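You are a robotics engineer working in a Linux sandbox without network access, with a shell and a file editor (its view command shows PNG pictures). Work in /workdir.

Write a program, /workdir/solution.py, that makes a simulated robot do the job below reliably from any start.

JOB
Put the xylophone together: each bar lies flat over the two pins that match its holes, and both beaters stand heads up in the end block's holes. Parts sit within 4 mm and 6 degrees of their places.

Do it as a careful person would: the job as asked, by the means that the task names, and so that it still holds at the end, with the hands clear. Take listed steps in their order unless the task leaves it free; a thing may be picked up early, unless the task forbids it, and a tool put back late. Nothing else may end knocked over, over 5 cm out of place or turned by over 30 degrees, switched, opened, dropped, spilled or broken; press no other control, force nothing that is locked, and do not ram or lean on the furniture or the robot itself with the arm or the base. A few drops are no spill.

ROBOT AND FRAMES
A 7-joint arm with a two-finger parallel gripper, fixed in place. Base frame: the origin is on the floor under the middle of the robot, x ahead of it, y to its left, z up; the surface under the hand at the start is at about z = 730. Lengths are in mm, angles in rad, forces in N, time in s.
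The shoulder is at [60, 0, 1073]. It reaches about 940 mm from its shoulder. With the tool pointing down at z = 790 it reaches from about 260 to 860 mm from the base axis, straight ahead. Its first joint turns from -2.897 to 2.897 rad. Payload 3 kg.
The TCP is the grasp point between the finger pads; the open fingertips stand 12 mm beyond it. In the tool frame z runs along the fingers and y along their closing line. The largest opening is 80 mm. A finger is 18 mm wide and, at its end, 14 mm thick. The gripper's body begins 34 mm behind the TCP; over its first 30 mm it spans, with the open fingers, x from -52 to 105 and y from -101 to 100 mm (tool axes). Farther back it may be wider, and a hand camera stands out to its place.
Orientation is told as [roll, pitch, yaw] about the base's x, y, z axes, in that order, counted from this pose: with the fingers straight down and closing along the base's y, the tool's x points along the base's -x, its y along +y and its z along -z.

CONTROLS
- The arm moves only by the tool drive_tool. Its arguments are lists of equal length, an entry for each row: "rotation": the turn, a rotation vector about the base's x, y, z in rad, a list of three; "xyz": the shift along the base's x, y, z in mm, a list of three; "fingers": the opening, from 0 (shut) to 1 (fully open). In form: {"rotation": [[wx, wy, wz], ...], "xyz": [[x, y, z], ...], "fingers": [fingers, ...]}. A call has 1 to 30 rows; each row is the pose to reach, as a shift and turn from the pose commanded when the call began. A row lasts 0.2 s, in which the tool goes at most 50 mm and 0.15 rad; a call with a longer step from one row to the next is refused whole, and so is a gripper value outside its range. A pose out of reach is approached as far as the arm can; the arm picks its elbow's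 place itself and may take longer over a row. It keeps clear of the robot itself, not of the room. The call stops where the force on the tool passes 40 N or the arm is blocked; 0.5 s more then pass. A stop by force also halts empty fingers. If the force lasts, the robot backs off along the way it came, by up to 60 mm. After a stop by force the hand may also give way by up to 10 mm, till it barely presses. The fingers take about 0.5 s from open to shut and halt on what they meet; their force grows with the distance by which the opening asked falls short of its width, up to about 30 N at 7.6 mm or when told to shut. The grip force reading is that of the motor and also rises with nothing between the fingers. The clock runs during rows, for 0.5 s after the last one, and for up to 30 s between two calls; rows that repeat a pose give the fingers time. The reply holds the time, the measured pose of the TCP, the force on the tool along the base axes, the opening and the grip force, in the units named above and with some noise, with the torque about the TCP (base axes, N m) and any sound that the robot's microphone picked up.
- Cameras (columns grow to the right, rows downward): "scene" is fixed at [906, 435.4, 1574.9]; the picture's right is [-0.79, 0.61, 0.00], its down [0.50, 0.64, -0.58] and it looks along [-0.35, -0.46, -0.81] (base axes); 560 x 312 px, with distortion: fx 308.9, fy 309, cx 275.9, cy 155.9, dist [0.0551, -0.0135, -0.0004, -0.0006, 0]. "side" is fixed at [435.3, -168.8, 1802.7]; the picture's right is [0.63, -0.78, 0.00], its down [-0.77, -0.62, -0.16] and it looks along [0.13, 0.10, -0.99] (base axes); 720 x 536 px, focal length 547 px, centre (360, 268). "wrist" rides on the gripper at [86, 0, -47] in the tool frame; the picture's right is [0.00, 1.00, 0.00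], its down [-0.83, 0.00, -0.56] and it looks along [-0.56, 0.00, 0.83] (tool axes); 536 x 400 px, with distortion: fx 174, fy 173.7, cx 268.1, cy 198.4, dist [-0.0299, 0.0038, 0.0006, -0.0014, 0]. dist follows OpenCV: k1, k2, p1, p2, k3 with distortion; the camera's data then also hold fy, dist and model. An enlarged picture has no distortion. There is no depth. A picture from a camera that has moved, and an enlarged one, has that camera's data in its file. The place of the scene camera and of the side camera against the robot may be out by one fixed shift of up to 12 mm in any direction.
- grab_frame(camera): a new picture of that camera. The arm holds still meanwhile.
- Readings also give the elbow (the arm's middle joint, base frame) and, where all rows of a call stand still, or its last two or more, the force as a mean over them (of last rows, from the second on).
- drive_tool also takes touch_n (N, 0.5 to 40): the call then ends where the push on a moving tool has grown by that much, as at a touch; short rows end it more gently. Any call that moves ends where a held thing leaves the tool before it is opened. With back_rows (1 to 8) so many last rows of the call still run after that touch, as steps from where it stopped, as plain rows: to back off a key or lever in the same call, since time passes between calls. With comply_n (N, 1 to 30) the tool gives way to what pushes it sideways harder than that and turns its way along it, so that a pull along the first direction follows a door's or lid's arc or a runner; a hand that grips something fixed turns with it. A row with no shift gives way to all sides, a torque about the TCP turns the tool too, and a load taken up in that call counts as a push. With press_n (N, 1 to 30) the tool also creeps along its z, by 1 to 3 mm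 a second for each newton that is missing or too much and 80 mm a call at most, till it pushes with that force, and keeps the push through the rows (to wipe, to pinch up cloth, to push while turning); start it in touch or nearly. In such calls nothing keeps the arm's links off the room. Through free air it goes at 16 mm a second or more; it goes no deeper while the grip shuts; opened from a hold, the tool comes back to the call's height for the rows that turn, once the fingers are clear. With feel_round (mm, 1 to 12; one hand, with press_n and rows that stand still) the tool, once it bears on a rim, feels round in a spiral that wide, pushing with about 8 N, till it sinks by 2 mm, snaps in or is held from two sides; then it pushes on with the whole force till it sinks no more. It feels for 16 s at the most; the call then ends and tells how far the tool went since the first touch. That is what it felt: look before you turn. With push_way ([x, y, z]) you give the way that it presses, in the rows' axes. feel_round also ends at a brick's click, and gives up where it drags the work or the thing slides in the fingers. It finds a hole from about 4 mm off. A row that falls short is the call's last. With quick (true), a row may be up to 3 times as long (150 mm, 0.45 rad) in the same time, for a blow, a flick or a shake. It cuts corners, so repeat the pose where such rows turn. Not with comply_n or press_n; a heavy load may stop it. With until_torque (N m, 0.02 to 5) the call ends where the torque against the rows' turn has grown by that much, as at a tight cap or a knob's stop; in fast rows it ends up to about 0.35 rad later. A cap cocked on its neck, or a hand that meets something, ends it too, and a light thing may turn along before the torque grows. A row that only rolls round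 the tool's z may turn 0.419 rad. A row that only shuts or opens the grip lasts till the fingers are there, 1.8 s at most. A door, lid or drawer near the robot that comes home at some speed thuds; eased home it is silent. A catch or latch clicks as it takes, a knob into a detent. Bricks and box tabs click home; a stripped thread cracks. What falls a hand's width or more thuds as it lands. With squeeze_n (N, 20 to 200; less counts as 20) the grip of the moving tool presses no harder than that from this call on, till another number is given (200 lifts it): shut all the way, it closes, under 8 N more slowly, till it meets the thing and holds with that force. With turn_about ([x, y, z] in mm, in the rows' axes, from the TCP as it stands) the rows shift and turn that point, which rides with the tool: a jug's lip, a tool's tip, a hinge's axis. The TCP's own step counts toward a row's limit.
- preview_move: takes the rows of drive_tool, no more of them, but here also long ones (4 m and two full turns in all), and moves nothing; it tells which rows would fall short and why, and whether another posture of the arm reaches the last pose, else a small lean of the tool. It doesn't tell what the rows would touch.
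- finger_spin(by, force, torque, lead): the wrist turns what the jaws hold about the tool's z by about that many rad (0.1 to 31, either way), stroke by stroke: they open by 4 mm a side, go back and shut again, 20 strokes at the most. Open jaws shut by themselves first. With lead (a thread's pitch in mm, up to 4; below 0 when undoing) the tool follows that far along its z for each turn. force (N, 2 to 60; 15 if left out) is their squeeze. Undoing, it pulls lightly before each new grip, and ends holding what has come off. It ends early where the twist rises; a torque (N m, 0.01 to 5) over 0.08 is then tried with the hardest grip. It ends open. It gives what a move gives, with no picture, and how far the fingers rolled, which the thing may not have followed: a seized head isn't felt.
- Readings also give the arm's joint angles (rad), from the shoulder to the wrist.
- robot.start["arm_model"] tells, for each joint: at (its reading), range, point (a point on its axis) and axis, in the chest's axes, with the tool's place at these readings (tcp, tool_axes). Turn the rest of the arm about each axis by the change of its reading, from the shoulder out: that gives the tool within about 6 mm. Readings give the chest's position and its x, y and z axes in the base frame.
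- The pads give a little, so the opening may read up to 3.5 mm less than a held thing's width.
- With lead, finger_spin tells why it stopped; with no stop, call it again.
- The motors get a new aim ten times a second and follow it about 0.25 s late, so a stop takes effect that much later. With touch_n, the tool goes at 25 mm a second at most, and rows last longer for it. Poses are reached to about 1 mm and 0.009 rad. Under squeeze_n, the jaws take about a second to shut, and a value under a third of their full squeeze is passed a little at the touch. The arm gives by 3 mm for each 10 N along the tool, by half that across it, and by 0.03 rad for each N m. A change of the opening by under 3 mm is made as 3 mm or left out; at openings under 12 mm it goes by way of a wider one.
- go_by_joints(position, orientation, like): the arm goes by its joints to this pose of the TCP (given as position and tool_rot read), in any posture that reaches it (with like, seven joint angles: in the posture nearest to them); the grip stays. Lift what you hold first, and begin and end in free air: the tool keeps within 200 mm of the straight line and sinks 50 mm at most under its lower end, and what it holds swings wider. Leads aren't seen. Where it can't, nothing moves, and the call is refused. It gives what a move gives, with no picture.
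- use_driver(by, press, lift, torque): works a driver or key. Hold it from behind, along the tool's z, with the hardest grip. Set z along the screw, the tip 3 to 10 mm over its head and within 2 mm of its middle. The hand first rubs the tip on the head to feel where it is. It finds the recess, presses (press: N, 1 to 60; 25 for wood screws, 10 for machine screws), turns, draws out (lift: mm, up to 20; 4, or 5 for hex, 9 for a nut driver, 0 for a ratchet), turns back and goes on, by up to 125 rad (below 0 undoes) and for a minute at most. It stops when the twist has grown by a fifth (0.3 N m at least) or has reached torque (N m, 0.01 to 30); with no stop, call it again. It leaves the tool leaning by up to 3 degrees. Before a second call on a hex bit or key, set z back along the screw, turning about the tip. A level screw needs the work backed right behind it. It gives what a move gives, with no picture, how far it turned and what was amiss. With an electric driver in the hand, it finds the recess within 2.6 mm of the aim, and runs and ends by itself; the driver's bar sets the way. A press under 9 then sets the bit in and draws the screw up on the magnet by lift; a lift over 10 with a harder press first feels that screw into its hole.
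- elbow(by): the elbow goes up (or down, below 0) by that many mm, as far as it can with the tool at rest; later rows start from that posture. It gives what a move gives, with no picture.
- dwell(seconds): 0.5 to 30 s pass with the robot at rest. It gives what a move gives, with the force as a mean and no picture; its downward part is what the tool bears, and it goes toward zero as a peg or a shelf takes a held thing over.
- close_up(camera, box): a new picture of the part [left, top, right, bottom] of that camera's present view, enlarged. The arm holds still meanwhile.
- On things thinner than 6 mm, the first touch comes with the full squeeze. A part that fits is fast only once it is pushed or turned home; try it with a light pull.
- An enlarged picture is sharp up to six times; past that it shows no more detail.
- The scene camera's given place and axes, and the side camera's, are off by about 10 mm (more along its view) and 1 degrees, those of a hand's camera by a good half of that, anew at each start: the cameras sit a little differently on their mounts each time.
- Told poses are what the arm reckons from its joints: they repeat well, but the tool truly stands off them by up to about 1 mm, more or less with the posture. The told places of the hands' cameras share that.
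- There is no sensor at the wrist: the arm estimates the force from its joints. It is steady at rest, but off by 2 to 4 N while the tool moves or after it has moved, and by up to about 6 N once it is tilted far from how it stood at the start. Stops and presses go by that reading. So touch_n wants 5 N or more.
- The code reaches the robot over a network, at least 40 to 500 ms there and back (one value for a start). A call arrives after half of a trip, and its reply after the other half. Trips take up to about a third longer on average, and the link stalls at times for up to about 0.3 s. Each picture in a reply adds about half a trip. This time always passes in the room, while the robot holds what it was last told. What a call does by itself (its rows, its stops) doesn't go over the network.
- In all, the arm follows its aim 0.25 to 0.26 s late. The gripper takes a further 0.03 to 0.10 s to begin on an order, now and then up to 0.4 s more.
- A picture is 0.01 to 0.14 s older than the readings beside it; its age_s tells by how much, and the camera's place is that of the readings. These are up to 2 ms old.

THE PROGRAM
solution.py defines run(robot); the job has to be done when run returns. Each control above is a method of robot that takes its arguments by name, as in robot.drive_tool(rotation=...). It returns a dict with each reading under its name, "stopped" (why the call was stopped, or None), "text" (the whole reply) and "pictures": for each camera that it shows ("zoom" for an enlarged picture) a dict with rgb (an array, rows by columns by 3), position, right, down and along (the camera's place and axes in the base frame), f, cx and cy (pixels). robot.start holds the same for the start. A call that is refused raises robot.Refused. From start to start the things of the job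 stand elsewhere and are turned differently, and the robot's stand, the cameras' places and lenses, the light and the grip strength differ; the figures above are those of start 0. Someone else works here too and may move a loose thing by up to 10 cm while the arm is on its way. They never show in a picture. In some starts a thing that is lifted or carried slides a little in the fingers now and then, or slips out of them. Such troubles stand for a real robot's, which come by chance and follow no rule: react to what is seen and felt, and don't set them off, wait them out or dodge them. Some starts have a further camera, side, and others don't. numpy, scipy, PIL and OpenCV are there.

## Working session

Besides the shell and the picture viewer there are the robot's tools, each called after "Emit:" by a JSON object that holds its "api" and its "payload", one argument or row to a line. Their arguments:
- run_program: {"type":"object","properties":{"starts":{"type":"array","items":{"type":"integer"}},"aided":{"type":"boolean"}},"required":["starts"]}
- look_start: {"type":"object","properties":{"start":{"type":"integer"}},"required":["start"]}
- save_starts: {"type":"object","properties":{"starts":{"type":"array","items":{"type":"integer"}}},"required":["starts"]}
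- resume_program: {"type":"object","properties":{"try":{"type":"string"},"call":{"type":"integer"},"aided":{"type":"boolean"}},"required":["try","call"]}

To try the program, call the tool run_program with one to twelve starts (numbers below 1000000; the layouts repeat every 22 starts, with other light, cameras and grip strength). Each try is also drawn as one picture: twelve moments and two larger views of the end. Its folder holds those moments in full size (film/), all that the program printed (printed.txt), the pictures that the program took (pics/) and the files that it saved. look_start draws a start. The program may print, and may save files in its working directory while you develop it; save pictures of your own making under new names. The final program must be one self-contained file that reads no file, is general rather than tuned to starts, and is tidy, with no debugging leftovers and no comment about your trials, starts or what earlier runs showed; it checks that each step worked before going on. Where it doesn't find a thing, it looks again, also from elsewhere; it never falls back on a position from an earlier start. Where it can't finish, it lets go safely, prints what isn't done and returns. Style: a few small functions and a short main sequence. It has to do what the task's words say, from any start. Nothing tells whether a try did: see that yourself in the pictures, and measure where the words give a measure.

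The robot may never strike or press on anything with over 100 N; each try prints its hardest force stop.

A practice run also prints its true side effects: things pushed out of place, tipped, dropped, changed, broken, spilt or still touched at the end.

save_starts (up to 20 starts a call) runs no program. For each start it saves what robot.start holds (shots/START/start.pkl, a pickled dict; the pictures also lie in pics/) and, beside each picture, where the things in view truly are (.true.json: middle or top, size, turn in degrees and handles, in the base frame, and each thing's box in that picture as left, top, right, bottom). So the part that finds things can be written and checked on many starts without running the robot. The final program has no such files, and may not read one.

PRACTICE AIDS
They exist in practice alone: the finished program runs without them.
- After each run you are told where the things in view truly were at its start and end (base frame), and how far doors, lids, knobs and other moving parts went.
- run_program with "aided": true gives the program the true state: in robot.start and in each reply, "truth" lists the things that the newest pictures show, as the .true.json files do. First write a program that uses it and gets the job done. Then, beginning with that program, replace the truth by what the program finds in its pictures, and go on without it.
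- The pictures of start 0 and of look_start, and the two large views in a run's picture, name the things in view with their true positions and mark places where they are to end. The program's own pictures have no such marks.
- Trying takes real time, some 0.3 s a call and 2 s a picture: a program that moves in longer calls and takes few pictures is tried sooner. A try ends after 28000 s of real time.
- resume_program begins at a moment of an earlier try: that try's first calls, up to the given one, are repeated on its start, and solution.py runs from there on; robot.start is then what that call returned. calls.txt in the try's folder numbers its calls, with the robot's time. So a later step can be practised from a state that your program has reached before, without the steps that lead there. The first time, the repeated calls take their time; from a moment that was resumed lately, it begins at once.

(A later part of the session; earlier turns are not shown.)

```bash
cd /workdir && ls && cat mk.sh mkexp.sh && wc -l src/* && cat src/a_head.py src/b_models.py
```

```text
bak
cal.pkl
devlib.py
devtail.py
dv.py
ed1.py
ed2.py
ed3.py
ed4.py
ed5.py
ed6.py
ed7.py
ev.sh
exp
geo.py
lastlook.py
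m.png
m2.png
m_scene0.png
m_scene1.png
m_wrist0.png
m_wrist1.png
mk.sh
mkexp.sh
mont.py
pics
rp.py
runs
shots
show.py
solution.py
src
start0
t1.py
t10.py
t11.py
t12.py
t13.py
t14.py
t15.py
t16.py
t17.py
t18.py
t19.py
t2.py
t20.py
t21.py
t22.py
t23.py
t24.py
t3.py
t4.py
t5.py
t6.py
t7.py
t8.py
t9.py
tr.sh
vlog.py
#!/bin/bash
cd /workdir; cat src/*.py > solution.py; [ "$1" = final ] || cat devtail.py >> solution.py; python -c "import ast;ast.parse(open('solution.py').read())"; wc -l solution.py
#!/bin/bash
cd /workdir; cat src/*.py devtail.py exp/common.py exp/$1.py > solution.py; python -c "import ast;ast.parse(open('solution.py').read())"
   86 src/a_head.py
  246 src/b_models.py
  239 src/c_vision.py
  151 src/d_arm.py
  681 src/e_job.py
 1403 total
"""Puts the xylophone together.

Every part is found by fitting its outline to pictures of the hand camera, whose mount is
first calibrated on the xylophone's frame. Lengths are in mm, poses are 4x4 matrices.
"""
from contextlib import suppress
from copy import copy
from functools import lru_cache
from itertools import product

import cv2
import numpy as np
from numpy.linalg import inv, norm
from scipy.ndimage import gaussian_filter1d, maximum_filter1d
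from scipy.optimize import least_squares
from scipy.spatial.transform import Rotation

X, Y, Z = np.eye(3)
TABLE = 730.0
SHOULDER = np.array([60.0, 0.0, 1073.0])
FINGERTIP = 12.0                    # how far the fingers stand beyond the TCP
FINGERS_DOWN = np.diag([-1.0, 1.0, -1.0])
UPRIGHT = np.c_[Z, -Y, X]


class Trouble(Exception):
    """A step did not work."""


class Impasse(Trouble):
    """A step cannot be begun as things stand."""


# ---------------------------------------------------------------- geometry

def turn(vector):
    return Rotation.from_rotvec(vector).as_matrix()


def turn_between(a, b):
    """The rotation vector, in the base frame, that takes pose a's axes to pose b's."""
    return Rotation.from_matrix(b[:3, :3] @ a[:3, :3].T).as_rotvec()


def pose(place=(0, 0, 0), axes=np.eye(3)):
    matrix = np.eye(4)
    matrix[:3, :3], matrix[:3, 3] = axes, place
    return matrix


def step(six):
    """A small motion from a shift in mm and a turn in hundredths of a radian."""
    return pose(six[:3], turn(six[3:] / 100))


def about(point, motion):
    """The same motion, with its turn made about the point."""
    return pose(point) @ motion @ pose(-point)


def apply(matrix, points):
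    return np.asarray(points, float) @ matrix[:3, :3].T + matrix[:3, 3]


def raised(matrix, by):
    return pose(by * Z) @ matrix


def levelled(where):
    """The nearest pose that has x level and one of the other axes upright."""
    roll = np.pi / 2 * round(np.arctan2(where[2, 1], where[2, 2]) / (np.pi / 2))
    return pose(where[:3, 3], turn(heading(where[:3, 0]) * Z) @ turn(roll * X))


def unit(vectors):
    return vectors / np.maximum(norm(vectors, axis=-1, keepdims=True), 1e-9)


def heading(vector):
    return np.arctan2(vector[1], vector[0])


def wrap(angle):
    return (angle + np.pi) % (2 * np.pi) - np.pi


# ---------------------------------------------------------------- the parts' shapes
# An outline has a row for each sample: its place, the edge's direction, the way out of
# the shape, and what the inside looks like.

PLAIN, DARK, OWN = 0, 1, 2


def samples(places, along, out, inside):
    count = len(places)
    return np.c_[places, np.broadcast_to(along, (count, 3)),
                 np.broadcast_to(out, (count, 3)), np.full(count, inside)]


def line(a, b, out, inside, every=3.0):
    count = max(int(norm(b - a) / every), 2)
    places = a + np.outer((np.arange(count) + 0.5) / count, b - a)
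    return samples(places, unit(b - a), out, inside)


def ring(centre, axis, radius, inside, count=16):
    first = unit(np.cross(axis, X if abs(axis[0]) < 0.9 else Y))
    angle = np.arange(count)[:, None] * 2 * np.pi / count
    out = np.cos(angle) * first + np.sin(angle) * np.cross(axis, first)
    return samples(centre + radius * out, np.cross(axis, out), out, inside)


def rod(a, b, radius, eye, every=3.0):
    """The two flanks of a round rod as the eye sees them."""
    axis = unit(b - a)
    sight = (eye - a) - (eye - a) @ axis * axis
    sine = min(radius / max(norm(sight), 1e-6), 1.0)
    flanks = [sine * unit(sight) + side * np.sqrt(1 - sine ** 2) * np.cross(axis, unit(sight))
              for side in (-1, 1)]
    return np.vstack([line(a + radius * out, b + radius * out, out, PLAIN, every)
                      for out in flanks])


class Box:
    def __init__(self, size, where):
        self.half, self.where = np.asarray(size, float) / 2, where

    def at(self, matrix):
        return Box(2 * self.half, matrix @ self.where)

    def outline(self, eye, inside):
        """Samples of the edges that part a face in view from one that is turned away."""
        eye, axes, rows = apply(inv(self.where), eye), np.eye(3), []
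        for a, b, c in ((0, 1, 2), (1, 2, 0), (2, 0, 1)):
            for sb, sc in ((1, 1), (1, -1), (-1, 1), (-1, -1)):
                if (sb * eye[b] > self.half[b]) != (sc * eye[c] > self.half[c]):
                    out = sb * axes[b] + sc * axes[c]
                    ends = [apply(self.where, (out + s * axes[a]) * self.half) for s in (-1, 1)]
                    rows.append(line(*ends, self.where[:3, :3] @ unit(out), inside))
        return np.vstack(rows) if rows else np.zeros((0, 10))

    def hides(self, eye, points, margin=0.5):
        back = inv(self.where)
        eye, half = apply(back, eye), self.half + margin
        sight = apply(back, points) - eye + 1e-9
        low, high = (-half - eye) / sight, (half - eye) / sight
        enters, leaves = np.minimum(low, high).max(-1), np.maximum(low, high).min(-1)
        return (enters < leaves) & (enters < 1) & (leaves > 0)

    def distance(self, points):
        return norm(np.maximum(abs(apply(inv(self.where), points)) - self.half, 0), axis=-1)


def surface_points(boxes, every=20):
    points = []
    for box in boxes:
        ticks = [np.linspace(-h, h, int(2 * h / every) + 2) for h in box.half]
        points.append(apply(box.where, np.stack(np.meshgrid(*ticks), -1).reshape(-1, 3)))
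    return np.vstack(points)


def darkness(rgb):
    return -2.5 * np.log(rgb[..., 0] + 10)


def share(hits, among, least):
    """The share of hits among some samples, of which there should be at least so many."""
    return hits[among].sum() / max(among.sum(), least)


# A model tells its boxes, its outline, the tone that sets it off, and the score from which a fit
# is `sure`; for the search, the height of its face, the grain in mm, the turns to try and the ways
# it `rests`. `where` is its pose as last seen. A part also has its `seat` on the frame, the `slack`
# allowed there, and its freedom when loose, gripped and seated: how far each way to move (shifts
# along x, y, z, then turns about them) is left to the pictures. Seated, it `leans` about its `pivot`.
# It is best taken at x = `grip`, and holds the fingers apart by something between its `widths`.
# At first it lies on its `supports`: the rails of a rack, or a cradle.

class Frame:
    """Origin under its middle, y from the beaters' block to the wide end, z up."""
    name, where = "frame", None
    FELT, PIN_TOP, BLOCK_TOP, HOLE_DEPTH = 40.2, 64.0, 37.7, 28.0
    SLOTS = -121.4 + 37.0 * np.arange(8)            # the pairs of pins along y
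    SPANS = 60.2 + 4.44 * np.arange(8)              # from pin to pin in each pair
    HOLES = np.array([[28.0, -157.0, BLOCK_TOP], [-28.0, -157.0, BLOCK_TOP]])
    HOLE_RADIUS, PIN_RADIUS, FELT_WIDTH = 4.55, 2.4, 11.6
    ENDS = (104.8, 33.6, BLOCK_TOP, -157.0), (134.5, 17.2, BLOCK_TOP, 165.3)
    face, grain, turns = 39.0, 3.0, np.radians(np.arange(0, 360, 2))
    sure = 0.66
    tone = staticmethod(darkness)

    def __init__(self):
        self.ends = [Box(end[:3], pose([0, end[3], end[2] / 2])) for end in self.ENDS]
        slope = (self.SPANS[1] - self.SPANS[0]) / 2 / (self.SLOTS[1] - self.SLOTS[0])
        middle = self.SPANS.mean() / 2, self.SLOTS.mean()
        rails = [pose([s * middle[0], middle[1], 0], turn(-s * slope * Z)) for s in (-1, 1)]
        self.felts = [Box((self.FELT_WIDTH, 292, 2), raised(r, self.FELT - 1)) for r in rails]
        self.wood = self.ends + [Box((14, 296, 38), raised(r, 19)) for r in rails]
        self.pins = [np.array([s * span / 2, y, self.FELT])
                     for y, span in zip(self.SLOTS, self.SPANS) for s in (-1, 1)]
        height = self.PIN_TOP - self.FELT
        self.boxes = self.wood + [Box((5, 5, height), pose(pin + height / 2 * Z)) for pin in self.pins]
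        self.fitted = set()                         # the parts that are on it

    def outline(self, eye):
        ends = np.vstack([box.outline(eye, DARK) for box in self.ends])
        felts = np.vstack([box.outline(eye, DARK) for box in self.felts])
        rows = [ends[ends[:, 2] > 12], felts[abs(felts[:, 4]) > 0.9][::2]]
        rows += [ring(hole, Z, self.HOLE_RADIUS, DARK, 24) for hole in self.HOLES]
        rows += [rod(pin + 5 * Z, pin + 19 * Z, self.PIN_RADIUS, eye, 4)
                 for pin in self.pins if norm((eye - pin)[:2]) > 0.4 * (eye - pin)[2]]
        rows = np.vstack(rows)
        hidden = [box.hides(eye, rows[:, :3], -0.7) for box in self.wood]
        hidden += [box.at(part.seat).hides(eye, rows[:, :3], 1.2)
                   for part in self.fitted for box in part.boxes]
        return rows[~np.any(hidden, axis=0)]

    def score(self, hits, rows, colours):
        return hits.mean()


class Hole:
    """One of the end block's holes, in the frame's axes."""
    name, sure = "hole", 0.6
    tone, score = staticmethod(darkness), Frame.score

    def __init__(self, centre):
        self.centre = centre

    def outline(self, eye):
        return ring(self.centre, Z, Frame.HOLE_RADIUS, DARK, 90)


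class Bar:
    """Origin in its middle, x along it, z through its holes."""
    where = None
    WIDTH, THICK, HOLE_RADIUS = 25.0, 12.7, 3.6
    face, grain, turns = THICK / 2, 1.5, np.radians(np.arange(0, 180, 3))
    rests = [pose(), pose(axes=turn(np.pi / 2 * X))]
    sure, sure_seated, slack = 0.68, 0.68, 4.5
    loose, gripped, seated = [20, 20, 20, 10, 20, 20], [20, 1, 20, 0, 20, 0.3], [20, 20, 0, 0, 0, 20]
    pivot, leans = np.zeros(3), [np.zeros(3)]
    grip, widths = 0.0, (10, 29)
    supports = [Box((12, 60, 7), pose([x, 0, -9.9])) for x in (-20, 20)]

    def __init__(self, colour, length, hue, hue_range, saturation):
        self.name, self.length, self.span = colour + " bar", length, 0.555 * length
        self.hue, self.hue_range, self.saturation = hue, hue_range, saturation
        self.boxes = [Box((length, self.WIDTH, self.THICK), pose())]
        pins = np.argmin(abs(Frame.SPANS - self.span))
        self.seat = pose([0, Frame.SLOTS[pins], Frame.FELT + self.THICK / 2])

    def tone(self, rgb):
        hue, saturation, _ = cv2.split(cv2.cvtColor(np.float32(rgb / 255), cv2.COLOR_RGB2HSV))
        off = ((hue - self.hue + 180) % 360 - 180) / self.hue_range
        return np.exp(-off ** 2 / 2) * np.clip((saturation - self.saturation) / 0.2, 0, 1)

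    def section(self, axes):
        """Its width between fingers with those axes, and how high both of its sides rise."""
        corners = np.array(list(product([0], (-1, 1), (-1, 1)))) * self.boxes[0].half
        _, across, down = (corners @ self.where[:3, :3].T @ axes).T
        return np.ptp(across), -max(down[across < 0].min(), down[across > 0].min())

    def outline(self, eye):
        top = np.sign(eye[2]) * self.THICK / 2 * Z
        holes = [ring(top + s * self.span / 2 * X, Z, self.HOLE_RADIUS, DARK)
                 for s in (-1, 1) if abs(eye[2]) > 0.3 * norm(eye)]
        return np.vstack([self.boxes[0].outline(eye, OWN)] + holes)

    def score(self, hits, rows, colours):
        """The outline has to fit, the ends and holes in particular, and the colour too."""
        return min(hits.mean(), 0.3 + share(hits, abs(rows[:, 3]) < 0.9, 12),
                   4 * self.tone(colours[None, rows[:, 9] == OWN]).mean())


class Beater:
    """Origin in its middle, x from the handle's end to the head."""
    name, where, seat = "beater", None, None
    LENGTH, WIDTH, THICK, HEAD = 159.2, 7.9, 7.9, 11.0
    LEANING = 3.3                                   # the most that its middle may stand off the hole's
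    TIP, BALL = -LENGTH / 2 * X, (LENGTH / 2 - HEAD) * X
    face, grain, turns = 0.0, 1.5, np.radians(np.arange(0, 360, 2))
    rests = [pose()]
    sure, sure_seated, slack = 0.52, 0.36, 8.0
    loose, gripped, seated = [20, 20, 20, 0, 20, 20], [20, 1, 6, 0, 4, 0.1], [0.3, 0, 0, 0, 20, 20]
    pivot, leans = TIP + 11 * X, list(product([0], (0, -0.04, 0.04), (0, -0.04, 0.04)))
    grip, widths = 14.4, (5, 9)
    supports = [Box((10, 22, 24), pose([x, 0, -8])) for x in (-34.6, 49.4)]
    boxes = [Box((LENGTH, WIDTH, WIDTH), pose()), Box([2 * HEAD] * 3, pose(BALL))]

    @staticmethod
    def tone(rgb):
        return 2.5 * np.log(rgb.min(-1) + 20)

    def section(self, axes):
        return self.WIDTH, 0.0

    def outline(self, eye):
        sight, sine = unit(eye - self.BALL), min(self.HEAD / norm(eye - self.BALL), 1)
        ball = ring(self.BALL + sine * self.HEAD * sight, sight,
                    self.HEAD * np.sqrt(1 - sine ** 2), OWN, 48)
        shaft = rod(self.TIP + 2 * X, self.BALL - self.HEAD * X, self.WIDTH / 2, eye)
        shaft = shaft[unit(eye - shaft[:, :3]) @ sight < np.sqrt(1 - sine ** 2)]
        end = ring(self.TIP, X, self.WIDTH / 2 - 0.4, PLAIN)
        end = end[end[:, 6:9] @ unit(eye * [0, 1, 1]) * np.sign(eye[0] - self.TIP[0]) > 0.5]
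        end[:, 6:9] = -X
        return np.vstack([ball, shaft, end])

    def score(self, hits, rows, colours):
        """Both the shaft and the head have to fit."""
        return min(share(hits, rows[:, 9] == kind, 24) for kind in (PLAIN, OWN))


# colour, length, hue, its range, the least saturation
BARS = [("pink", 109, 328, 13, 0.15), ("purple", 117, 274, 15, 0.25), ("blue", 125, 226, 13, 0.25),
        ("teal", 133, 182, 15, 0.2), ("green", 141, 122, 22, 0.15), ("yellow", 149, 44, 6, 0.45),
        ("orange", 157, 19, 5, 0.5), ("red", 165, 358, 7, 0.35)]


def corners(thing):
    return apply(thing.where, surface_points(thing.boxes, 400))


def hand_boxes(opening):
    """The ridge of the gripper's body, and its fingers, in the tool frame."""
    boxes = [Box((18, 204, 70), pose([0, 0, -69]))]
    for side in (-1, 1):
        boxes.append(Box((18, 14, 19), pose([0, side * (opening / 2 + 7), FINGERTIP - 9.5])))
        boxes.append(Box((21, 21, 28), pose([0, side * (opening / 2 + 18.5), -21])))
    return boxes
```

```bash
cd /workdir && cat src/c_vision.py
```

```text
# ---------------------------------------------------------------- seeing

ANY_WAY, FLAT, SHIFTED = [20] * 6, [20, 20, 0, 0, 0, 20], [20, 20, 0, 0, 0, 0]


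def camera_pose(picture):
    axes = np.array([picture["right"], picture["down"], picture["along"]], float).T
    return pose(picture["position"], Rotation.from_matrix(axes).as_matrix())


class View:
    """An undistorted picture, its camera's pose, and the boxes that may block the sight."""

    def __init__(self, picture, camera, hand=None, screens=()):
        self.rgb = cv2.GaussianBlur(np.float32(picture["rgb"]), (0, 0), 0.7)
        self.f, self.centre = picture["f"], np.array([picture["cx"], picture["cy"]])
        self.camera, self.hand, self.screens = camera, hand, list(screens)

    def behind(self, screens):
        other = copy(self)
        other.screens = self.screens + screens
        return other

    def pixels(self, points):
        local = apply(inv(self.camera), points)
        return np.float32(local[..., :2] / np.maximum(local[..., 2:], 1e-3) * self.f + self.centre)

    def colours(self, points):
        return cv2.remap(self.rgb, self.pixels(points).clip(-1, 9999), None, cv2.INTER_LINEAR,
                         borderMode=cv2.BORDER_REPLICATE)

    def sees(self, points):
        pixels = self.pixels(points)
        seen = ((pixels > 2) & (pixels < np.array(self.rgb.shape[1::-1]) - 3)).all(-1)
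        for box in self.screens:
            seen &= ~box.hides(self.camera[:3, 3], points)
        return seen


def edge_strength(model, colours, inside, blur):
    """How much each step of the colour profiles looks like the way out of the model."""
    def slope(values):
        return gaussian_filter1d(values, blur, axis=1, order=1, mode="nearest") * 2.5 * blur

    strength = norm(slope(colours), axis=-1) / (colours.mean((1, 2))[:, None] + 30)
    for kind, tone in ((DARK, darkness), (OWN, model.tone)):
        rows = inside == kind
        if rows.any():
            fall = maximum_filter1d(-slope(tone(colours[rows])), 2 * int(2 * blur) + 1, axis=1)
            strength[rows] *= np.clip((0.25 if kind == OWN else 0) + 3 * fall, 0, 1)
    return strength


def match(view, model, where, reach):
    """Seeks each outline sample's edge up to `reach` mm to either side.

    Gives the samples in sight, the edges as planes through the camera, and which were found.
    """
    eye = view.camera[:3, 3]
    rows = model.outline(apply(inv(where), eye))
    rows = rows[view.sees(apply(where, rows[:, :3]))]
    if len(rows) == 0:
        return rows, np.zeros((0, 3)), np.zeros(0, bool)
    places = apply(where, rows[:, :3])
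    along, out = rows[:, 3:6] @ where[:3, :3].T, rows[:, 6:9] @ where[:3, :3].T
    across = unit(np.cross(along, places - eye))
    across *= np.sign((across * out).sum(1))[:, None]
    pixel = np.median(norm(places - eye, axis=1)) / view.f
    offsets = np.linspace(-1, 1, 49) * (reach + 2 * pixel)
    spacing = offsets[1] - offsets[0]
    profile = places[:, None] + offsets[:, None] * across[:, None]
    colours = np.mean([view.colours(profile + s * along[:, None]) for s in (-0.5, 0, 0.5)], axis=0)
    strength = edge_strength(model, colours, rows[:, 9], max(0.6 * pixel / spacing, 1.2))
    peaks = (strength >= np.roll(strength, 1, 1)) & (strength > np.roll(strength, -1, 1))
    merit = (peaks * np.sqrt(strength) * np.exp(-0.5 * (offsets / reach) ** 2))[:, 2:-2]
    best, index = merit.argmax(1) + 2, np.arange(len(rows))
    before, peak, after = (strength[index, best + k] for k in (-1, 0, 1))
    shift = np.clip((after - before) / (2 * (2 * peak - before - after) + 1e-9), -1, 1)
    edges = places + (offsets[best] + shift * spacing)[:, None] * across
    planes = unit(np.cross(along, edges - eye)) @ view.camera[:3, :3]
    return rows, planes, (merit.max(1) > 0) & (peak > 0.05)


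def misfit(rows, planes, in_camera):
    return (apply(in_camera, rows[:, :3]) * planes).sum(1)


def fit(views, model, start, freedom, within, pivot=np.zeros(3)):
    """Moves the model onto edges up to `within` mm away; gives its pose and the agreement."""
    freedom, six = np.asarray(freedom, float), np.zeros(6)
    free = freedom > 0

    def moved():
        return start @ about(pivot, step(six))

    def errors(values):
        six[free] = values
        where = moved()
        return np.concatenate([misfit(rows[ok], planes[ok], inv(view.camera) @ where)
                               for view, (rows, planes, ok) in zip(views, matches)]
                              + [0.5 * values / freedom[free]])

    for reach in [reach for reach in (10, 6, 4, 2.5, 1.5, 1) if reach <= within]:
        matches = [match(view, model, moved(), reach) for view in views]
        if sum(ok.sum() for _, _, ok in matches) < 25:
            return start, 0.0
        six[free] = least_squares(errors, six[free], loss="cauchy", f_scale=reach / 4, max_nfev=15).x
    return moved(), agreement(views, model, moved())


def agreement(views, model, where):
    """From 0 to 1, how well the pictures show the model at that pose."""
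    hits, seen, colours = [], [], []
    for view in views:
        rows, planes, ok = match(view, model, where, 1.5)
        if len(rows):
            allowed = max(0.7, 0.6 * norm((view.camera - where)[:3, 3]) / view.f)
            hits.append(ok & (abs(misfit(rows, planes, inv(view.camera) @ where)) < allowed))
            seen.append(rows)
            colours.append(view.colours(apply(where, rows[None, :, :3] - 3 * rows[:, 6:9]))[0])
    if sum(map(len, hits)) < 50:
        return 0.0
    return float(model.score(*map(np.concatenate, (hits, seen, colours))))


def plan_maps(view, model, middle, half):
    """The picture as seen from above at one height: the model's tone, and the edges' directions."""
    ticks = np.arange(-half, half + 1) * model.grain
    grid = np.dstack(np.meshgrid(ticks, ticks) + (np.zeros((len(ticks),) * 2),)) + middle
    rgb = view.colours(grid)
    seen = cv2.erode(np.float32(view.sees(grid)), np.ones((3, 3)))
    logs = np.log(rgb + 20)
    dx, dy = (cv2.Sobel(logs, cv2.CV_32F, *order, scale=1 / 8) for order in ((1, 0), (0, 1)))
    total = (dx * dx + dy * dy).sum(-1) + 0.004
    tone = np.float32(model.tone(rgb))
    if not isinstance(model, Bar):
        tone = np.tanh(1.5 * (tone - cv2.blur(tone, (21, 21))))
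    maps = np.dstack([tone, (dx * dx - dy * dy).sum(-1) / total, (2 * dx * dy).sum(-1) / total])
    return cv2.GaussianBlur(maps * seen[..., None], (0, 0), 0.8)


def template(model, rows, yaw, half):
    """What plan_maps should show where the outline `rows` lies turned by yaw."""
    places, out = rows[:, :3] @ turn(yaw * Z).T, unit((rows[:, 6:9] @ turn(yaw * Z).T)[:, :2])
    toned = rows[:, 9] == (DARK if isinstance(model, Frame) else OWN)
    angle = 2 * np.arctan2(out[:, 1], out[:, 0])
    picture = np.zeros((2 * half + 1, 2 * half + 1, 3), np.float32)
    for channel, offset, weights in ((0, -3.5, toned / toned.sum()), (0, 4, -0.5 * toned / toned.sum()),
                                     (1, 0, np.cos(angle) / len(rows)), (2, 0, np.sin(angle) / len(rows))):
        u, v = np.rint((places[:, :2] + offset * out) / model.grain + half).astype(int).T
        np.add.at(picture[..., channel], (v, u), weights)
    return picture


def search(view, model, middle, radius, heights, lying=np.eye(4), count=4):
    """The likeliest level poses of the model within `radius` of a place, best first."""
    rows = model.outline(apply(inv(lying), 1e4 * Z))
    rows = np.c_[apply(lying, rows[:, :3]), rows[:, 3:6], rows[:, 6:9] @ lying[:3, :3].T, rows[:, 9]]
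    half, room = int((norm(rows[:, :2], axis=1).max() + 6) / model.grain) + 1, int(radius / model.grain)
    maps = [plan_maps(view, model, np.array([*middle[:2], z + model.face]), half + room) for z in heights]
    peaks = []
    for yaw in model.turns:
        pattern = template(model, rows, yaw, half)
        for z, plan in zip(heights, maps):
            scores = cv2.matchTemplate(plan, pattern, cv2.TM_CCORR)
            for _ in range(2):
                _, score, _, spot = cv2.minMaxLoc(scores)
                peaks.append((score, *(middle[:2] + (np.array(spot) - room) * model.grain), z, yaw))
                cv2.circle(scores, spot, int(30 / model.grain), -9, -1)
    chosen = []
    for _, x, y, z, yaw in sorted(peaks, reverse=True):
        guess = pose([x, y, z], turn(yaw * Z)) @ lying
        if all(norm((guess - other)[:2, 3]) > 15 or guess[:3, 0] @ other[:3, 0] < 0.9 for other in chosen):
            chosen.append(guess)
            if len(chosen) == count:
                break
    return chosen


def best(fits):
    return max(fits, key=lambda found: found[1])


def spot(view, model, middle, radius, heights, freedom, count=3):
    """Searches the picture; gives the pose that fits best, and its agreement."""
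    return best(fit([view], model, guess, freedom, 10)
                for guess in search(view, model, middle, radius, heights, count=count))


def fit_level(view, part, start, within=10):
    start = levelled(start)
    return fit([view], part, start, np.r_[20, 20, 20, 20 * abs(start[2, :3]).round()], within)


def fit_loose(view, part, start):
    """Fits a part that rests on something: level, unless a slant is plainly better."""
    level, level_score = fit_level(view, part, start, 6)
    where, score = best(fit([view], part, guess, part.loose, 10) for guess in (start, level))
    return (level, level_score) if level_score > max(score - 0.1, part.sure) else (where, score)


def lookalikes(view, where):
    """Poses, nearer or farther and more or less slanted, that look much the same in the view."""
    sight = unit((where - view.camera)[:3, 3])
    across = unit(np.cross(sight, where[:3, 0]))
    return [pose(where[:3, 3] + far * sight, turn(slant * across) @ where[:3, :3])
            for far, slant in product(range(-24, 25, 12), (-0.2, 0, 0.2))]


def solve_mount(views, frame, sightings, mount):
    """Finds the hand camera's mount and the frame's pose from views of the frame.

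    `sightings` are the frame's poses as each view alone has them.
    """
    middle = np.median([where[:3, 3] for where in sightings], axis=0)
    start = pose(middle, turn(heading(np.sum([where[:3, 0] for where in sightings], axis=0)) * Z))
    values = np.zeros(10)

    def result(values):
        return mount @ step(values[:6]), start @ step(np.r_[values[6:9], 0, 0, values[9]])

    for reach in (1.5, 2, 1.5, 1):
        matches = [match(view, frame, where, reach) for view, where in zip(views, sightings)]

        def errors(values):
            camera, where = result(values)
            return np.concatenate([misfit(rows[ok], planes[ok], inv(view.hand @ camera) @ where)
                                   for view, (rows, planes, ok) in zip(views, matches)])

        if not values.any():
            values = least_squares(errors, values, loss="soft_l1").x
        values = least_squares(errors, values, loss="cauchy", f_scale=0.5).x
        camera, where = result(values)
        sightings = [where] * len(views)
        for view in views:
            view.camera = view.hand @ camera
    return camera, where
```

```bash
cd /workdir && cat src/d_arm.py
```

```text
# ---------------------------------------------------------------- moving

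def attitude(yaw, lean=(0, 0, 0)):
    """Tool axes: fingers down, turned by yaw, then leaned by a level rotation vector."""
    return turn(lean) @ turn(yaw * Z) @ FINGERS_DOWN


def wrist_turn(hand):
    """The pose as place, yaw and lean; the yaw is the one within the last joint's range."""
    sideways = np.cross(-Z, hand[:3, 2])
    lean = unit(sideways) * np.arctan2(norm(sideways), -hand[2, 2])
    yaw = heading(-turn(-lean) @ hand[:3, 0])
    middle = heading(hand[:3, 3] - SHOULDER) + np.pi / 4
    return np.r_[hand[:3, 3], middle + wrap(yaw - middle), lean]


def stretch(hand):
    """How far the arm would have to stretch, in mm, beyond what it does with ease."""
    wrist = apply(hand, -207 * Z) - SHOULDER
    along = wrist @ hand[:3, 2]
    return np.hypot(along, norm(wrist - along * hand[:3, 2]) - 88) - 711


def path(start, goal, stride):
    """Poses from start to goal, at most `stride` mm (or that many 300ths of a radian) apart."""
    a, b = wrist_turn(start), wrist_turn(goal)
    count = int(max(norm(b[:3] - a[:3]), 300 * (abs(b[3] - a[3]) + norm(b[4:] - a[4:]))) / stride) + 1
    return [pose(q[:3], attitude(q[3], q[4:])) for q in np.linspace(a, b, count + 1)[1:]]


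@lru_cache
def hand_hull(opening):
    """Points on the fingers and, with room to spare, on the body, camera and wrist."""
    bulk = [Box((72, 212, 76), pose([0, 0, -69])), Box((165, 56, 56), pose([26, 0, -59])),
            Box((110, 110, 130), pose([0, 0, -165]))]
    return np.vstack([surface_points(hand_boxes(opening)[1:], 3), surface_points(bulk, 9)])


class Arm:
    """The robot's controls in terms of absolute poses."""

    def __init__(self, robot):
        self.robot, self.state = robot, robot.start
        self.aim, self.opening = self.hand, 80.0
        self.lens = robot.start["pictures"]["wrist"]
        self.mount = inv(self.hand) @ camera_pose(self.lens)

    @property
    def hand(self):
        axes = Rotation.from_euler("xyz", self.state["tool_rot"]).as_matrix() @ FINGERS_DOWN
        return pose(self.state["position"], axes)

    @property
    def width(self):
        return self.state["gripper_width"]

    def drive(self, poses, **options):
        """Runs through the poses; gives False if the arm was stopped or fell short."""
        for first in range(0, len(poses), 20):
            rows = poses[first:first + 20]
            try:
                self.state = self.robot.drive_tool(
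                    xyz=[(row - self.aim)[:3, 3].tolist() for row in rows],
                    rotation=[turn_between(self.aim, row).tolist() for row in rows],
                    fingers=[self.opening / 80] * len(rows), **options)
            except self.robot.Refused:
                return False
            if self.state["stopped"] or "out of reach" in self.state["text"]:
                self.aim = self.hand
                return False
            # The reckoned aim is drawn toward the measured pose, so that it cannot drift.
            last = rows[-1]
            self.aim = pose(0.7 * last[:3, 3] + 0.3 * self.hand[:3, 3],
                            turn(0.3 * turn_between(last, self.hand)) @ last[:3, :3])
        return True

    def move(self, *goals, stride=30):
        poses = [self.aim]
        for goal in goals:
            poses += path(poses[-1], goal, stride)
        if not self.drive(poses[1:] + poses[-1:]):
            raise Trouble(self.state["stopped"] or "a pose is out of reach")

    def feel_to(self, goal, stride=4, force=7):
        """Goes toward the goal till something is touched; gives the way that is left."""
        self.drive(path(self.aim, goal, stride) + [goal], touch_n=force)
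        return norm((goal - self.hand)[:3, 3])

    def feel_round(self):
        """Presses down, and feels in a spiral for a hole to sink into."""
        self.drive([self.aim] * 2, press_n=9, feel_round=4, push_way=[0, 0, -1])
        self.aim = self.hand

    def back_off(self, by):
        """Draws the hand back along the fingers, as far as it will go."""
        self.drive(path(self.aim, self.aim @ pose(-by * Z), 12))

    def grip(self, opening):
        self.opening = float(min(opening, 80))
        self.drive([self.aim] * 3)

    def wait(self, seconds):
        self.state = self.robot.dwell(seconds=seconds)

    @property
    def twisted(self):
        """Whether the upper arm has rolled over, which costs accuracy and reach."""
        return abs(self.state["joint angles"][2]) > 1.5

    def untwist(self):
        """Takes the usual posture, with the hand where it is; that has to be high in free air."""
        usual = [heading(self.hand[:3, 3] - SHOULDER), 0.3, 0, 1.8, 0, 1.0, 0]
        with suppress(self.robot.Refused):
            self.state = self.robot.go_by_joints(
                position=self.state["position"], orientation=self.state["tool_rot"], like=usual)
        self.aim = self.hand

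    def facing(self, target, axes, distance, angle=0.35):
        """The hand's pose that has the target that far from the camera, leaned to stay in reach."""
        seen_at = self.mount[:3, 3] + distance * np.array([-np.sin(angle), 0, np.cos(angle)])
        outward = unit(np.cross(target - SHOULDER, Z))
        for lean in np.arange(0, 1.0, 0.05):
            leaned = turn(lean * outward) @ axes
            hand = pose(target - leaned @ seen_at, leaned)
            if stretch(hand) < -10:
                break
        return hand

    def look(self, points=None):
        """A picture of the hand camera, enlarged to the points if they are given."""
        height, width = self.lens["rgb"].shape[:2]
        size = np.array([width, height])
        low, high = np.zeros(2), size
        if points is not None:
            pixels = View(self.lens, self.hand @ self.mount).pixels(points).clip(0, size)
            middle = (pixels.min(0) + pixels.max(0)) / 2
            half = size / 2 * np.clip((np.ptp(pixels, axis=0) + 24) / size, 0.2, 1).max()
            middle = middle.clip(half, size - half)
            low, high = middle - half, middle + half
        box = [int(round(edge)) for edge in (*low, *high)]
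        picture = self.robot.close_up(camera="wrist", box=box)["pictures"]["zoom"]
        hand = self.hand
        own = [box.at(hand) for box in hand_boxes(self.width)]
        return View(picture, hand @ self.mount, hand, own)

    def look_from_room(self, camera):
        height, width = self.robot.start["pictures"][camera]["rgb"].shape[:2]
        picture = self.robot.close_up(camera=camera, box=[0, 0, width, height])["pictures"]["zoom"]
        return View(picture, camera_pose(picture))
```

```bash
cd /workdir && sed -n 1,350p src/e_job.py
```

```text
# ---------------------------------------------------------------- the workplace

# Views for the calibration: how far along the frame, the hand's yaw and lean, the camera's distance.
CALIBRATION = [(-70, 1.57, 0 * X, 160), (-80, 0, 0.5 * X, 180), (-80, 0, 0 * X, 140),
               (0, 0, -0.45 * Y, 200), (0, 0, 0.35 * Y, 180), (80, 0, 0 * X, 140),
               (80, 0, -0.5 * X, 180), (70, -1.57, 0 * X, 160)]
# Views for the survey: places round the frame, and the hand's yaw.
SURVEY = [(0, 290, 0), (0, -290, 0), (0, 0, 0), (120, -290, 0.5), (120, 0, 0), (120, 260, -0.5),
          (-170, 260, 0.5), (-170, 0, 0), (-170, -290, -0.5)]
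# The board round the frame. What stands in the room beyond it is not known, so the hand keeps near it.
BOARD = Box((300, 800, 12), pose([-20, 0, -6]))
LEEWAY = 95


class Bench:
    """The arm, what is known of the things, and the ways to look at them and get to them."""

    def __init__(self, robot):
        self.arm, self.frame = Arm(robot), Frame()
        self.bars, self.beaters = [Bar(*row) for row in BARS], [Beater(), Beater()]
        self.parts = self.bars + self.beaters
        self.board, self.fixtures = None, []        # the board, and the racks and cradles on it
        self.racks = []                             # where the bars lay at first
        self.held, self.hold = None, None           # the part in the hand, and its pose there
        self.grasps, self.misses = 0, []            # how many grasps took hold; those that failed since
        self.strays = set()                         # the parts that have had a mishap
        self.done = set()                           # the parts that were seen in their seats

    def solids(self, *but):
        return [box.at(thing.where) for thing in [self.frame] + self.parts
                if thing.where is not None and thing not in (self.held, *but) for box in thing.boxes]

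    def gaps(self, hand, opening, *but):
        """The distances from the hand to the table, to the limits of the workplace, and to each thing."""
        points = apply(hand, hand_hull(round(opening)))
        on_board = apply(inv(self.board.where), points)
        yield on_board[:, 2].min() + BOARD.half[2]
        yield BOARD.half[1] + LEEWAY - abs(on_board[:, 1]).max()
        boxes = self.solids(*but) + self.fixtures + [self.board]
        for box in sorted(boxes, key=lambda box: box.distance(hand[:3, 3])):
            yield box.distance(points).min()

    def has_room(self, hand, opening, least, *but):
        return all(gap > least for gap in self.gaps(hand, opening, *but))

    def space(self, part, where):
        """How far from the part's long axis, at that pose, are the things that it does not lie over."""
        axis = apply(where, np.outer(np.linspace(-1, 1, 41), part.boxes[0].half * X))
        return min([box.distance(axis).min() for box in self.solids(part) + self.fixtures + [self.board]
                    if surface_points([box], 900)[:, 2].max() > axis[:, 2].min() - 2], default=np.inf)

    def travel(self, goal):
        """Goes to the goal, over everything that is in the way."""
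        arm, points = self.arm, hand_hull(80)[::5]
        if arm.twisted and not self.held:
            high = pose(apply(self.board.where, 300 * Z), attitude(heading(self.board.where[:3, 0])))
            arm.move(raised(arm.aim, (high - arm.aim)[2, 3]), high)
            arm.untwist()
        if self.held:
            points = np.vstack([points, apply(self.hold, surface_points(self.held.boxes))])
        posts = [part.where[:3, 3] for part in self.beaters if part in self.frame.fitted]
        rows, height = [arm.aim] + path(arm.aim, goal, 35), 0
        for row in rows:
            swept = apply(row, points)
            least = np.full(len(swept), self.frame.where[2, 3] + Frame.PIN_TOP + 12)
            for post in posts:
                least[norm((swept - post)[:, :2], axis=1) < 25] = post[2] + Beater.LENGTH / 2 + 15
            if (least > swept[:, 2]).any():
                height = max(height, row[2, 3] + (least - swept[:, 2]).max())
        arm.move(*[raised(row, max(height - row[2, 3], 0)) for row in rows], goal, stride=42)

    def face(self, place, yaw=0.0, distance=300):
        """Brings the camera over a place, or as near to that as the workplace allows."""
        board = self.board.where
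        place = apply(board, apply(inv(board), place).clip([-280, -330, -10], [200, 330, 100]))
        goal = self.arm.facing(place, attitude(heading(board[:3, 0]) + yaw), distance, 0.4)
        lift = next((lift for lift in range(0, 150, 10) if self.has_room(raised(goal, lift), 80, 20)), 150)
        self.travel(raised(goal, lift))

    def past_parts(self, view):
        """The view without what the held part and the loose ones cover."""
        held = [box.at(view.hand @ self.hold) for box in self.held.boxes] if self.held else []
        return view.behind(held + self.solids(self.frame, *self.frame.fitted))

    # The frame

    def find_frame(self):
        """Takes hints from every camera in turn and looks at each from above."""
        arm, frame = self.arm, self.frame
        heights = TABLE + np.array([0, 12, 24])
        for camera in sorted(arm.robot.start["pictures"], key=("side", "scene", "wrist").index):
            view = arm.look() if camera == "wrist" else arm.look_from_room(camera)
            for hint in search(view, frame, SHOULDER + 300 * X, 700, heights[1:2], count=2):
                place, start = apply(hint, frame.face * Z), arm.aim
                over = arm.facing(place, attitude(heading(place - SHOULDER)), 300, 0.4)
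                if arm.feel_to(over, stride=20, force=12) < 5:
                    where, score = spot(arm.look(), frame, place, 130, heights, ANY_WAY)
                    if score > frame.sure:
                        frame.where = levelled(where)
                        self.board = BOARD.at(frame.where)
                        return
                arm.move(start)
        raise Trouble("it is not to be seen")

    def calibrate(self):
        """Looks at the frame from many sides, to learn how the camera sits on the hand."""
        arm, frame = self.arm, self.frame
        views, sightings = [], []
        for y, yaw, lean, distance in CALIBRATION:
            axes = attitude(heading(frame.where[:3, 0]) + yaw, frame.where[:3, :3] @ lean)
            self.travel(arm.facing(apply(frame.where, [0, y, frame.FELT]), axes, distance))
            view = arm.look(corners(frame))
            heights = frame.where[2, 3] + np.array([-15, 0, 15])
            where, score = spot(view, frame, frame.where[:3, 3], 45, heights, ANY_WAY)
            if score > frame.sure:
                views.append(view)
                sightings.append(where)
        if len(views) < 6:
            raise Trouble("too few views show it")
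        mount, where = solve_mount(views, frame, sightings, arm.mount)
        if min(agreement([view], frame, where) for view in views) < frame.sure - 0.1:
            raise Trouble("its views disagree")
        arm.mount, frame.where, self.board = mount, where, BOARD.at(where)

    def move_frame(self, found, sure):
        """Takes over a new pose of the frame if it is sure enough."""
        where, score = found
        if score > sure:
            self.frame.where = where
            for part in self.frame.fitted:
                part.where = where @ part.seat
        return score > sure

    def see_frame(self, view):
        frame = self.frame
        return self.move_frame(fit([self.past_parts(view)], frame, frame.where, FLAT, 4), frame.sure)

    def find_frame_again(self):
        frame = self.frame
        for yaw in (0, 0.6, -0.6):
            self.face(apply(frame.where, frame.face * Z), yaw, 250)
            view, place = self.past_parts(self.arm.look()), frame.where[:3, 3]
            if self.see_frame(view) or self.move_frame(
                    spot(view, frame, place, 150, place[2:], FLAT, 6), frame.sure):
                return
        raise Trouble("the frame is lost")

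    # The parts

    def off_seat(self, part, where):
        """How far that pose is from the part's seat, in its middle or by its slant."""
        if part.seat is None:
            return np.inf
        off = inv(self.frame.where @ part.seat) @ where
        return max(norm(off[:3, 3]), 50 * norm(off[1:3, 0]))

    def count_in(self, part):
        """From now on the part is taken to be in its seat, and to move with the frame."""
        self.frame.fitted.add(part)
        part.where = self.frame.where @ part.seat

    def may_lie(self, part, where):
        """Whether the part can be at that pose: resting on the bench, and not where its twin is."""
        twins = [other.where for other in self.parts
                 if other.name == part.name and other is not part and other.where is not None]
        return (abs(where[2, 0]) < 0.75 and -18 < (where - self.frame.where)[2, 3] < 85
                and self.board.distance(where[:3, 3]) < 200
                and all(norm((where - twin) @ [*Beater.BALL, 1]) > 15 for twin in twins))

    def candidates(self, part, view, middle, radius, thorough):
        """What in the picture may be the part, best first; if `thorough`, lying anyhow and anywhere."""
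        heights = self.frame.where[2, 3] + np.array([-2, 15, 32, 50, 70] if thorough else [15])
        guesses = [guess for lying in (part.rests if thorough else part.rests[:1])
                   for guess in search(view, part, middle, radius, heights, lying)]
        fits = [fit_level(view, part, guess) for guess in guesses]
        if thorough:
            fits += [fit([view], part, guess, part.loose, 6) for guess in guesses]
        chosen = []
        for where, score in sorted(fits, key=lambda found: -found[1]):
            if self.may_lie(part, where) and all(norm((where - other)[:3, 3]) > 8 for other, _ in chosen):
                chosen.append((where, score))
        return chosen

    def move_part(self, part, fits):
        """Takes over the best of some fitted poses of the part if it is sure enough."""
        where, score = best((where, score * self.may_lie(part, where)) for where, score in fits)
        if score > part.sure:
            part.where = where
            self.frame.fitted.discard(part)
            if self.off_seat(part, where) < part.slack:
                self.count_in(part)
        return score > part.sure

    def confirm(self, part, guess):
        """Looks closely, from where the hand is, whether the part lies near the guessed pose."""
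        view = self.arm.look(apply(guess, 1.2 * surface_points(part.boxes, 400)))
        return self.move_part(part, [fit_loose(view, part, guess)])

    def look_round(self, part, guess):
        """Seeks the part from nearer and from three sides, as one view leaves its slant unsure."""
        self.face(guess[:3, 3], 0, 190)
        views = [self.arm.look(guess[:3, 3] + 120 * np.array([X, -X, Y, -Y]))]
        found = [where for where, score in self.candidates(part, views[0], guess[:3, 3], 100, True)
                 if score > 0.8 * part.sure]
        if not found:
            return False
        for yaw in (-1.3, 1.3):
            self.face(found[0][:3, 3], yaw, 190)
            views.append(self.arm.look(apply(found[0], 1.4 * surface_points(part.boxes, 400))))
        views = [view.behind(self.solids(part)) for view in views]
        starts = [alike for where in found[:4] for alike in lookalikes(views[0], where)]
        return self.move_part(part, [fit(views, part, start, part.loose, 6) for start in starts])

    def see_part(self, part, view, middle, thorough):
        """Searches the picture for the part, and looks closely at what may be it."""
        return any((self.look_round if thorough else self.confirm)(part, where) for where, score
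                   in self.candidates(part, view, middle, 210, thorough)[:3] if score > 0.6 * part.sure)

    def survey(self, parts, places, thorough=True):
        """Looks from place after place till the parts are found; gives those that are not."""
        for x, y, yaw in places:
            if parts:
                place = apply(self.frame.where, [x, y, 15])
                self.face(place, yaw)
                view = self.arm.look()
                parts = [part for part in parts if not self.see_part(part, view, place, thorough)]
        return parts

    def find_again(self, part):
        """Searches round the place where the part was, then everywhere."""
        places = [] if part.where is None else [
            (*(inv(self.frame.where) @ part.where)[:2, 3], yaw) for yaw in (0, 0.8)]
        if part not in self.frame.fitted:
            part.where = None
        if self.survey([part], places + SURVEY):
            raise Impasse("it is not to be seen")

    def see_neighbours(self, part):
        """After a grasp has failed, looks whether the loose parts near by still lie where they did."""
        for other in self.parts:
            if (self.misses and other is not part and other not in self.frame.fitted
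                    and other.where is not None and norm((other.where - self.misses[-1])[:3, 3]) < 120):
                with suppress(Trouble):
                    self.find_again(other)

    def see_in_hand(self, *views):
        """Measures how the held part sits in the fingers, where it may have slid."""
        part, hand = self.held, views[0].hand
        fits = [fit(views, part, hand @ self.hold, part.gripped, 4)]
        if fits[0][1] < part.sure + 0.1:
            slides = [hand @ pose([x, 0, z], turn(angle * Y)) @ self.hold for x, z, angle
                      in product(range(-24, 25, 4), range(-6, 7, 3), np.arange(-0.4, 0.41, 0.05))]
            slides.sort(key=lambda slid: -agreement(views[:1], part, slid))
            fits += [fit(views, part, slid, part.gripped, 2.5) for slid in slides[:6]]
        where, score = best(fits)
        if score < part.sure:
            raise Trouble("it is not seen in the hand")
        self.hold = inv(hand) @ where

    def see_in_seat(self, part):
        """How far from its seat the part is seen from where the hand is; infinite if it is not."""
        frame = self.frame
        screens = self.solids(part, frame) + [box.at(frame.where) for box in frame.ends]
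        view = self.arm.look(corners(part)).behind(screens)
        starts = [part.where @ about(part.pivot, pose(axes=turn(lean))) for lean in part.leans]
        where, score = best(fit([view], part, start, part.seated, 4, part.pivot) for start in starts)
        otherwise = fit([view], part, where, part.loose, 6)
        if otherwise[1] > score + 0.1:
            where, score = otherwise
        return self.off_seat(part, where) if score > part.sure_seated else np.inf


# ---------------------------------------------------------------- picking up

def either_way(*values):
    return sorted({sign * value for value in values for sign in (-1, 1)})


# The grasps to choose from: ways round, shifts from the grip point, the hand's pitches and rolls,
# how deep the fingertips bite and the room between them. First come those that fit a part for
# its seat, then any that will get it back on a rack.
ROUGH = ((1, -1), either_way(0, 14, 28, 42, 56, 70), either_way(0, 0.25, 0.5, 0.75),
         either_way(0, 0.12, 0.24, 0.36))
GRASPS = {Bar: [((1, -1), either_way(0, 14, 28, 42), np.arange(-6, 7) * 0.06, [], [9], (18, 8)),
                (*ROUGH, (9, 6, 3.5), (14, 6))],
          Beater: [([1], range(-24, 17, 8), [0], np.arange(-11, 12) * 0.04, (11, 9, 7), [9]),
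                   (*ROUGH, (9, 6, 3), (12, 6))]}


def grasps(part, ways, shifts, pitches, rolls, bites, rooms):
    """Ways to take a part across its long axis, as (cost, the hand's pose, the opening)."""
    along = part.where[:3, 0]
    across = unit(np.cross(along, Z))
    for way in ways:
        upright = np.c_[way * along, way * across, np.cross(along, across)]
        face = upright.T @ part.where[:3, 1]
        square = wrap(4 * heading(face[1:])) / 4 if isinstance(part, Bar) else 0
        for roll, pitch in product({square, *rolls}, pitches):
            axes = upright @ turn(roll * X)
            width, shoulder = part.section(axes)
            for shift, bite, room in product(shifts, bites, rooms):
                if abs(part.grip + shift) < part.boxes[0].half[0] - 4:
                    tips = apply(part.where, (part.grip + shift) * X) + (bite - shoulder) * axes[:, 2]
                    cost = 60 * (abs(pitch) + abs(roll - square)) + abs(shift) - 3 * bite - room
                    yield cost, pose(tips, axes @ turn(pitch * Y)) @ pose(-FINGERTIP * Z), width + room


def awkwardness(bench, hand):
    """It grows as the joints near their limits and the camera sticks out from the bench."""
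    twist = wrist_turn(hand)[3] - heading(hand[:3, 3] - SHOULDER) - np.pi / 4
    return (50 * max(abs(twist) - 2.5, 0) + 5 * max(stretch(hand) + 2, 0)
            + 0.03 * norm(apply(inv(bench.frame.where) @ hand, 100 * X)))


def choose(bench, options, *but):
    """Of some (cost, the hand's pose, the opening), the best that is in reach and has room."""
    options = [option for option in options if stretch(option[1]) < 5]
    for _, hand, opening in sorted(options, key=lambda option: option[0] + awkwardness(bench, option[1])):
        if bench.has_room(hand, opening, 0.8, *but):
            return hand, opening
    return None


def plan_grasp(bench, part):
    """Gives the hand's pose and sets the opening. A part that has no room is drawn clear instead."""
    for choices in GRASPS[type(part)]:
        untried = [option for option in grasps(part, *choices)
                   if all(norm((option[1] - miss)[:2, 3]) > 6 for miss in bench.misses)]
        chosen = choose(bench, untried, part)
        if chosen:
            grasp, bench.arm.opening = chosen
            return grasp
    draw_clear(bench, part)
    raise Trouble("it lay too near to something")


def ways_out(bench, part):
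    """The shifts that the part can make without meeting anything, as (the space it gains, the shift)."""
    least = min(bench.space(part, part.where), part.WIDTH / 2) - 2
    for angle, far in product(np.arange(16) * np.pi / 8, (35, 70)):
        shift = turn(angle * Z) @ part.where[:3, 0] * [far, far, 0]
        steps = [pose(shift * share) @ part.where for share in np.arange(1, 8) / 7]
        if all(bench.space(part, where) > least for where in steps):
            middle = steps[-1][:3, 3]
            from_frame = min(box.at(bench.frame.where).distance(middle) for box in bench.frame.wood)
            yield (min(from_frame, 60) + min(bench.space(part, steps[-1]), 35)
                   - bench.board.distance(middle)), shift
```

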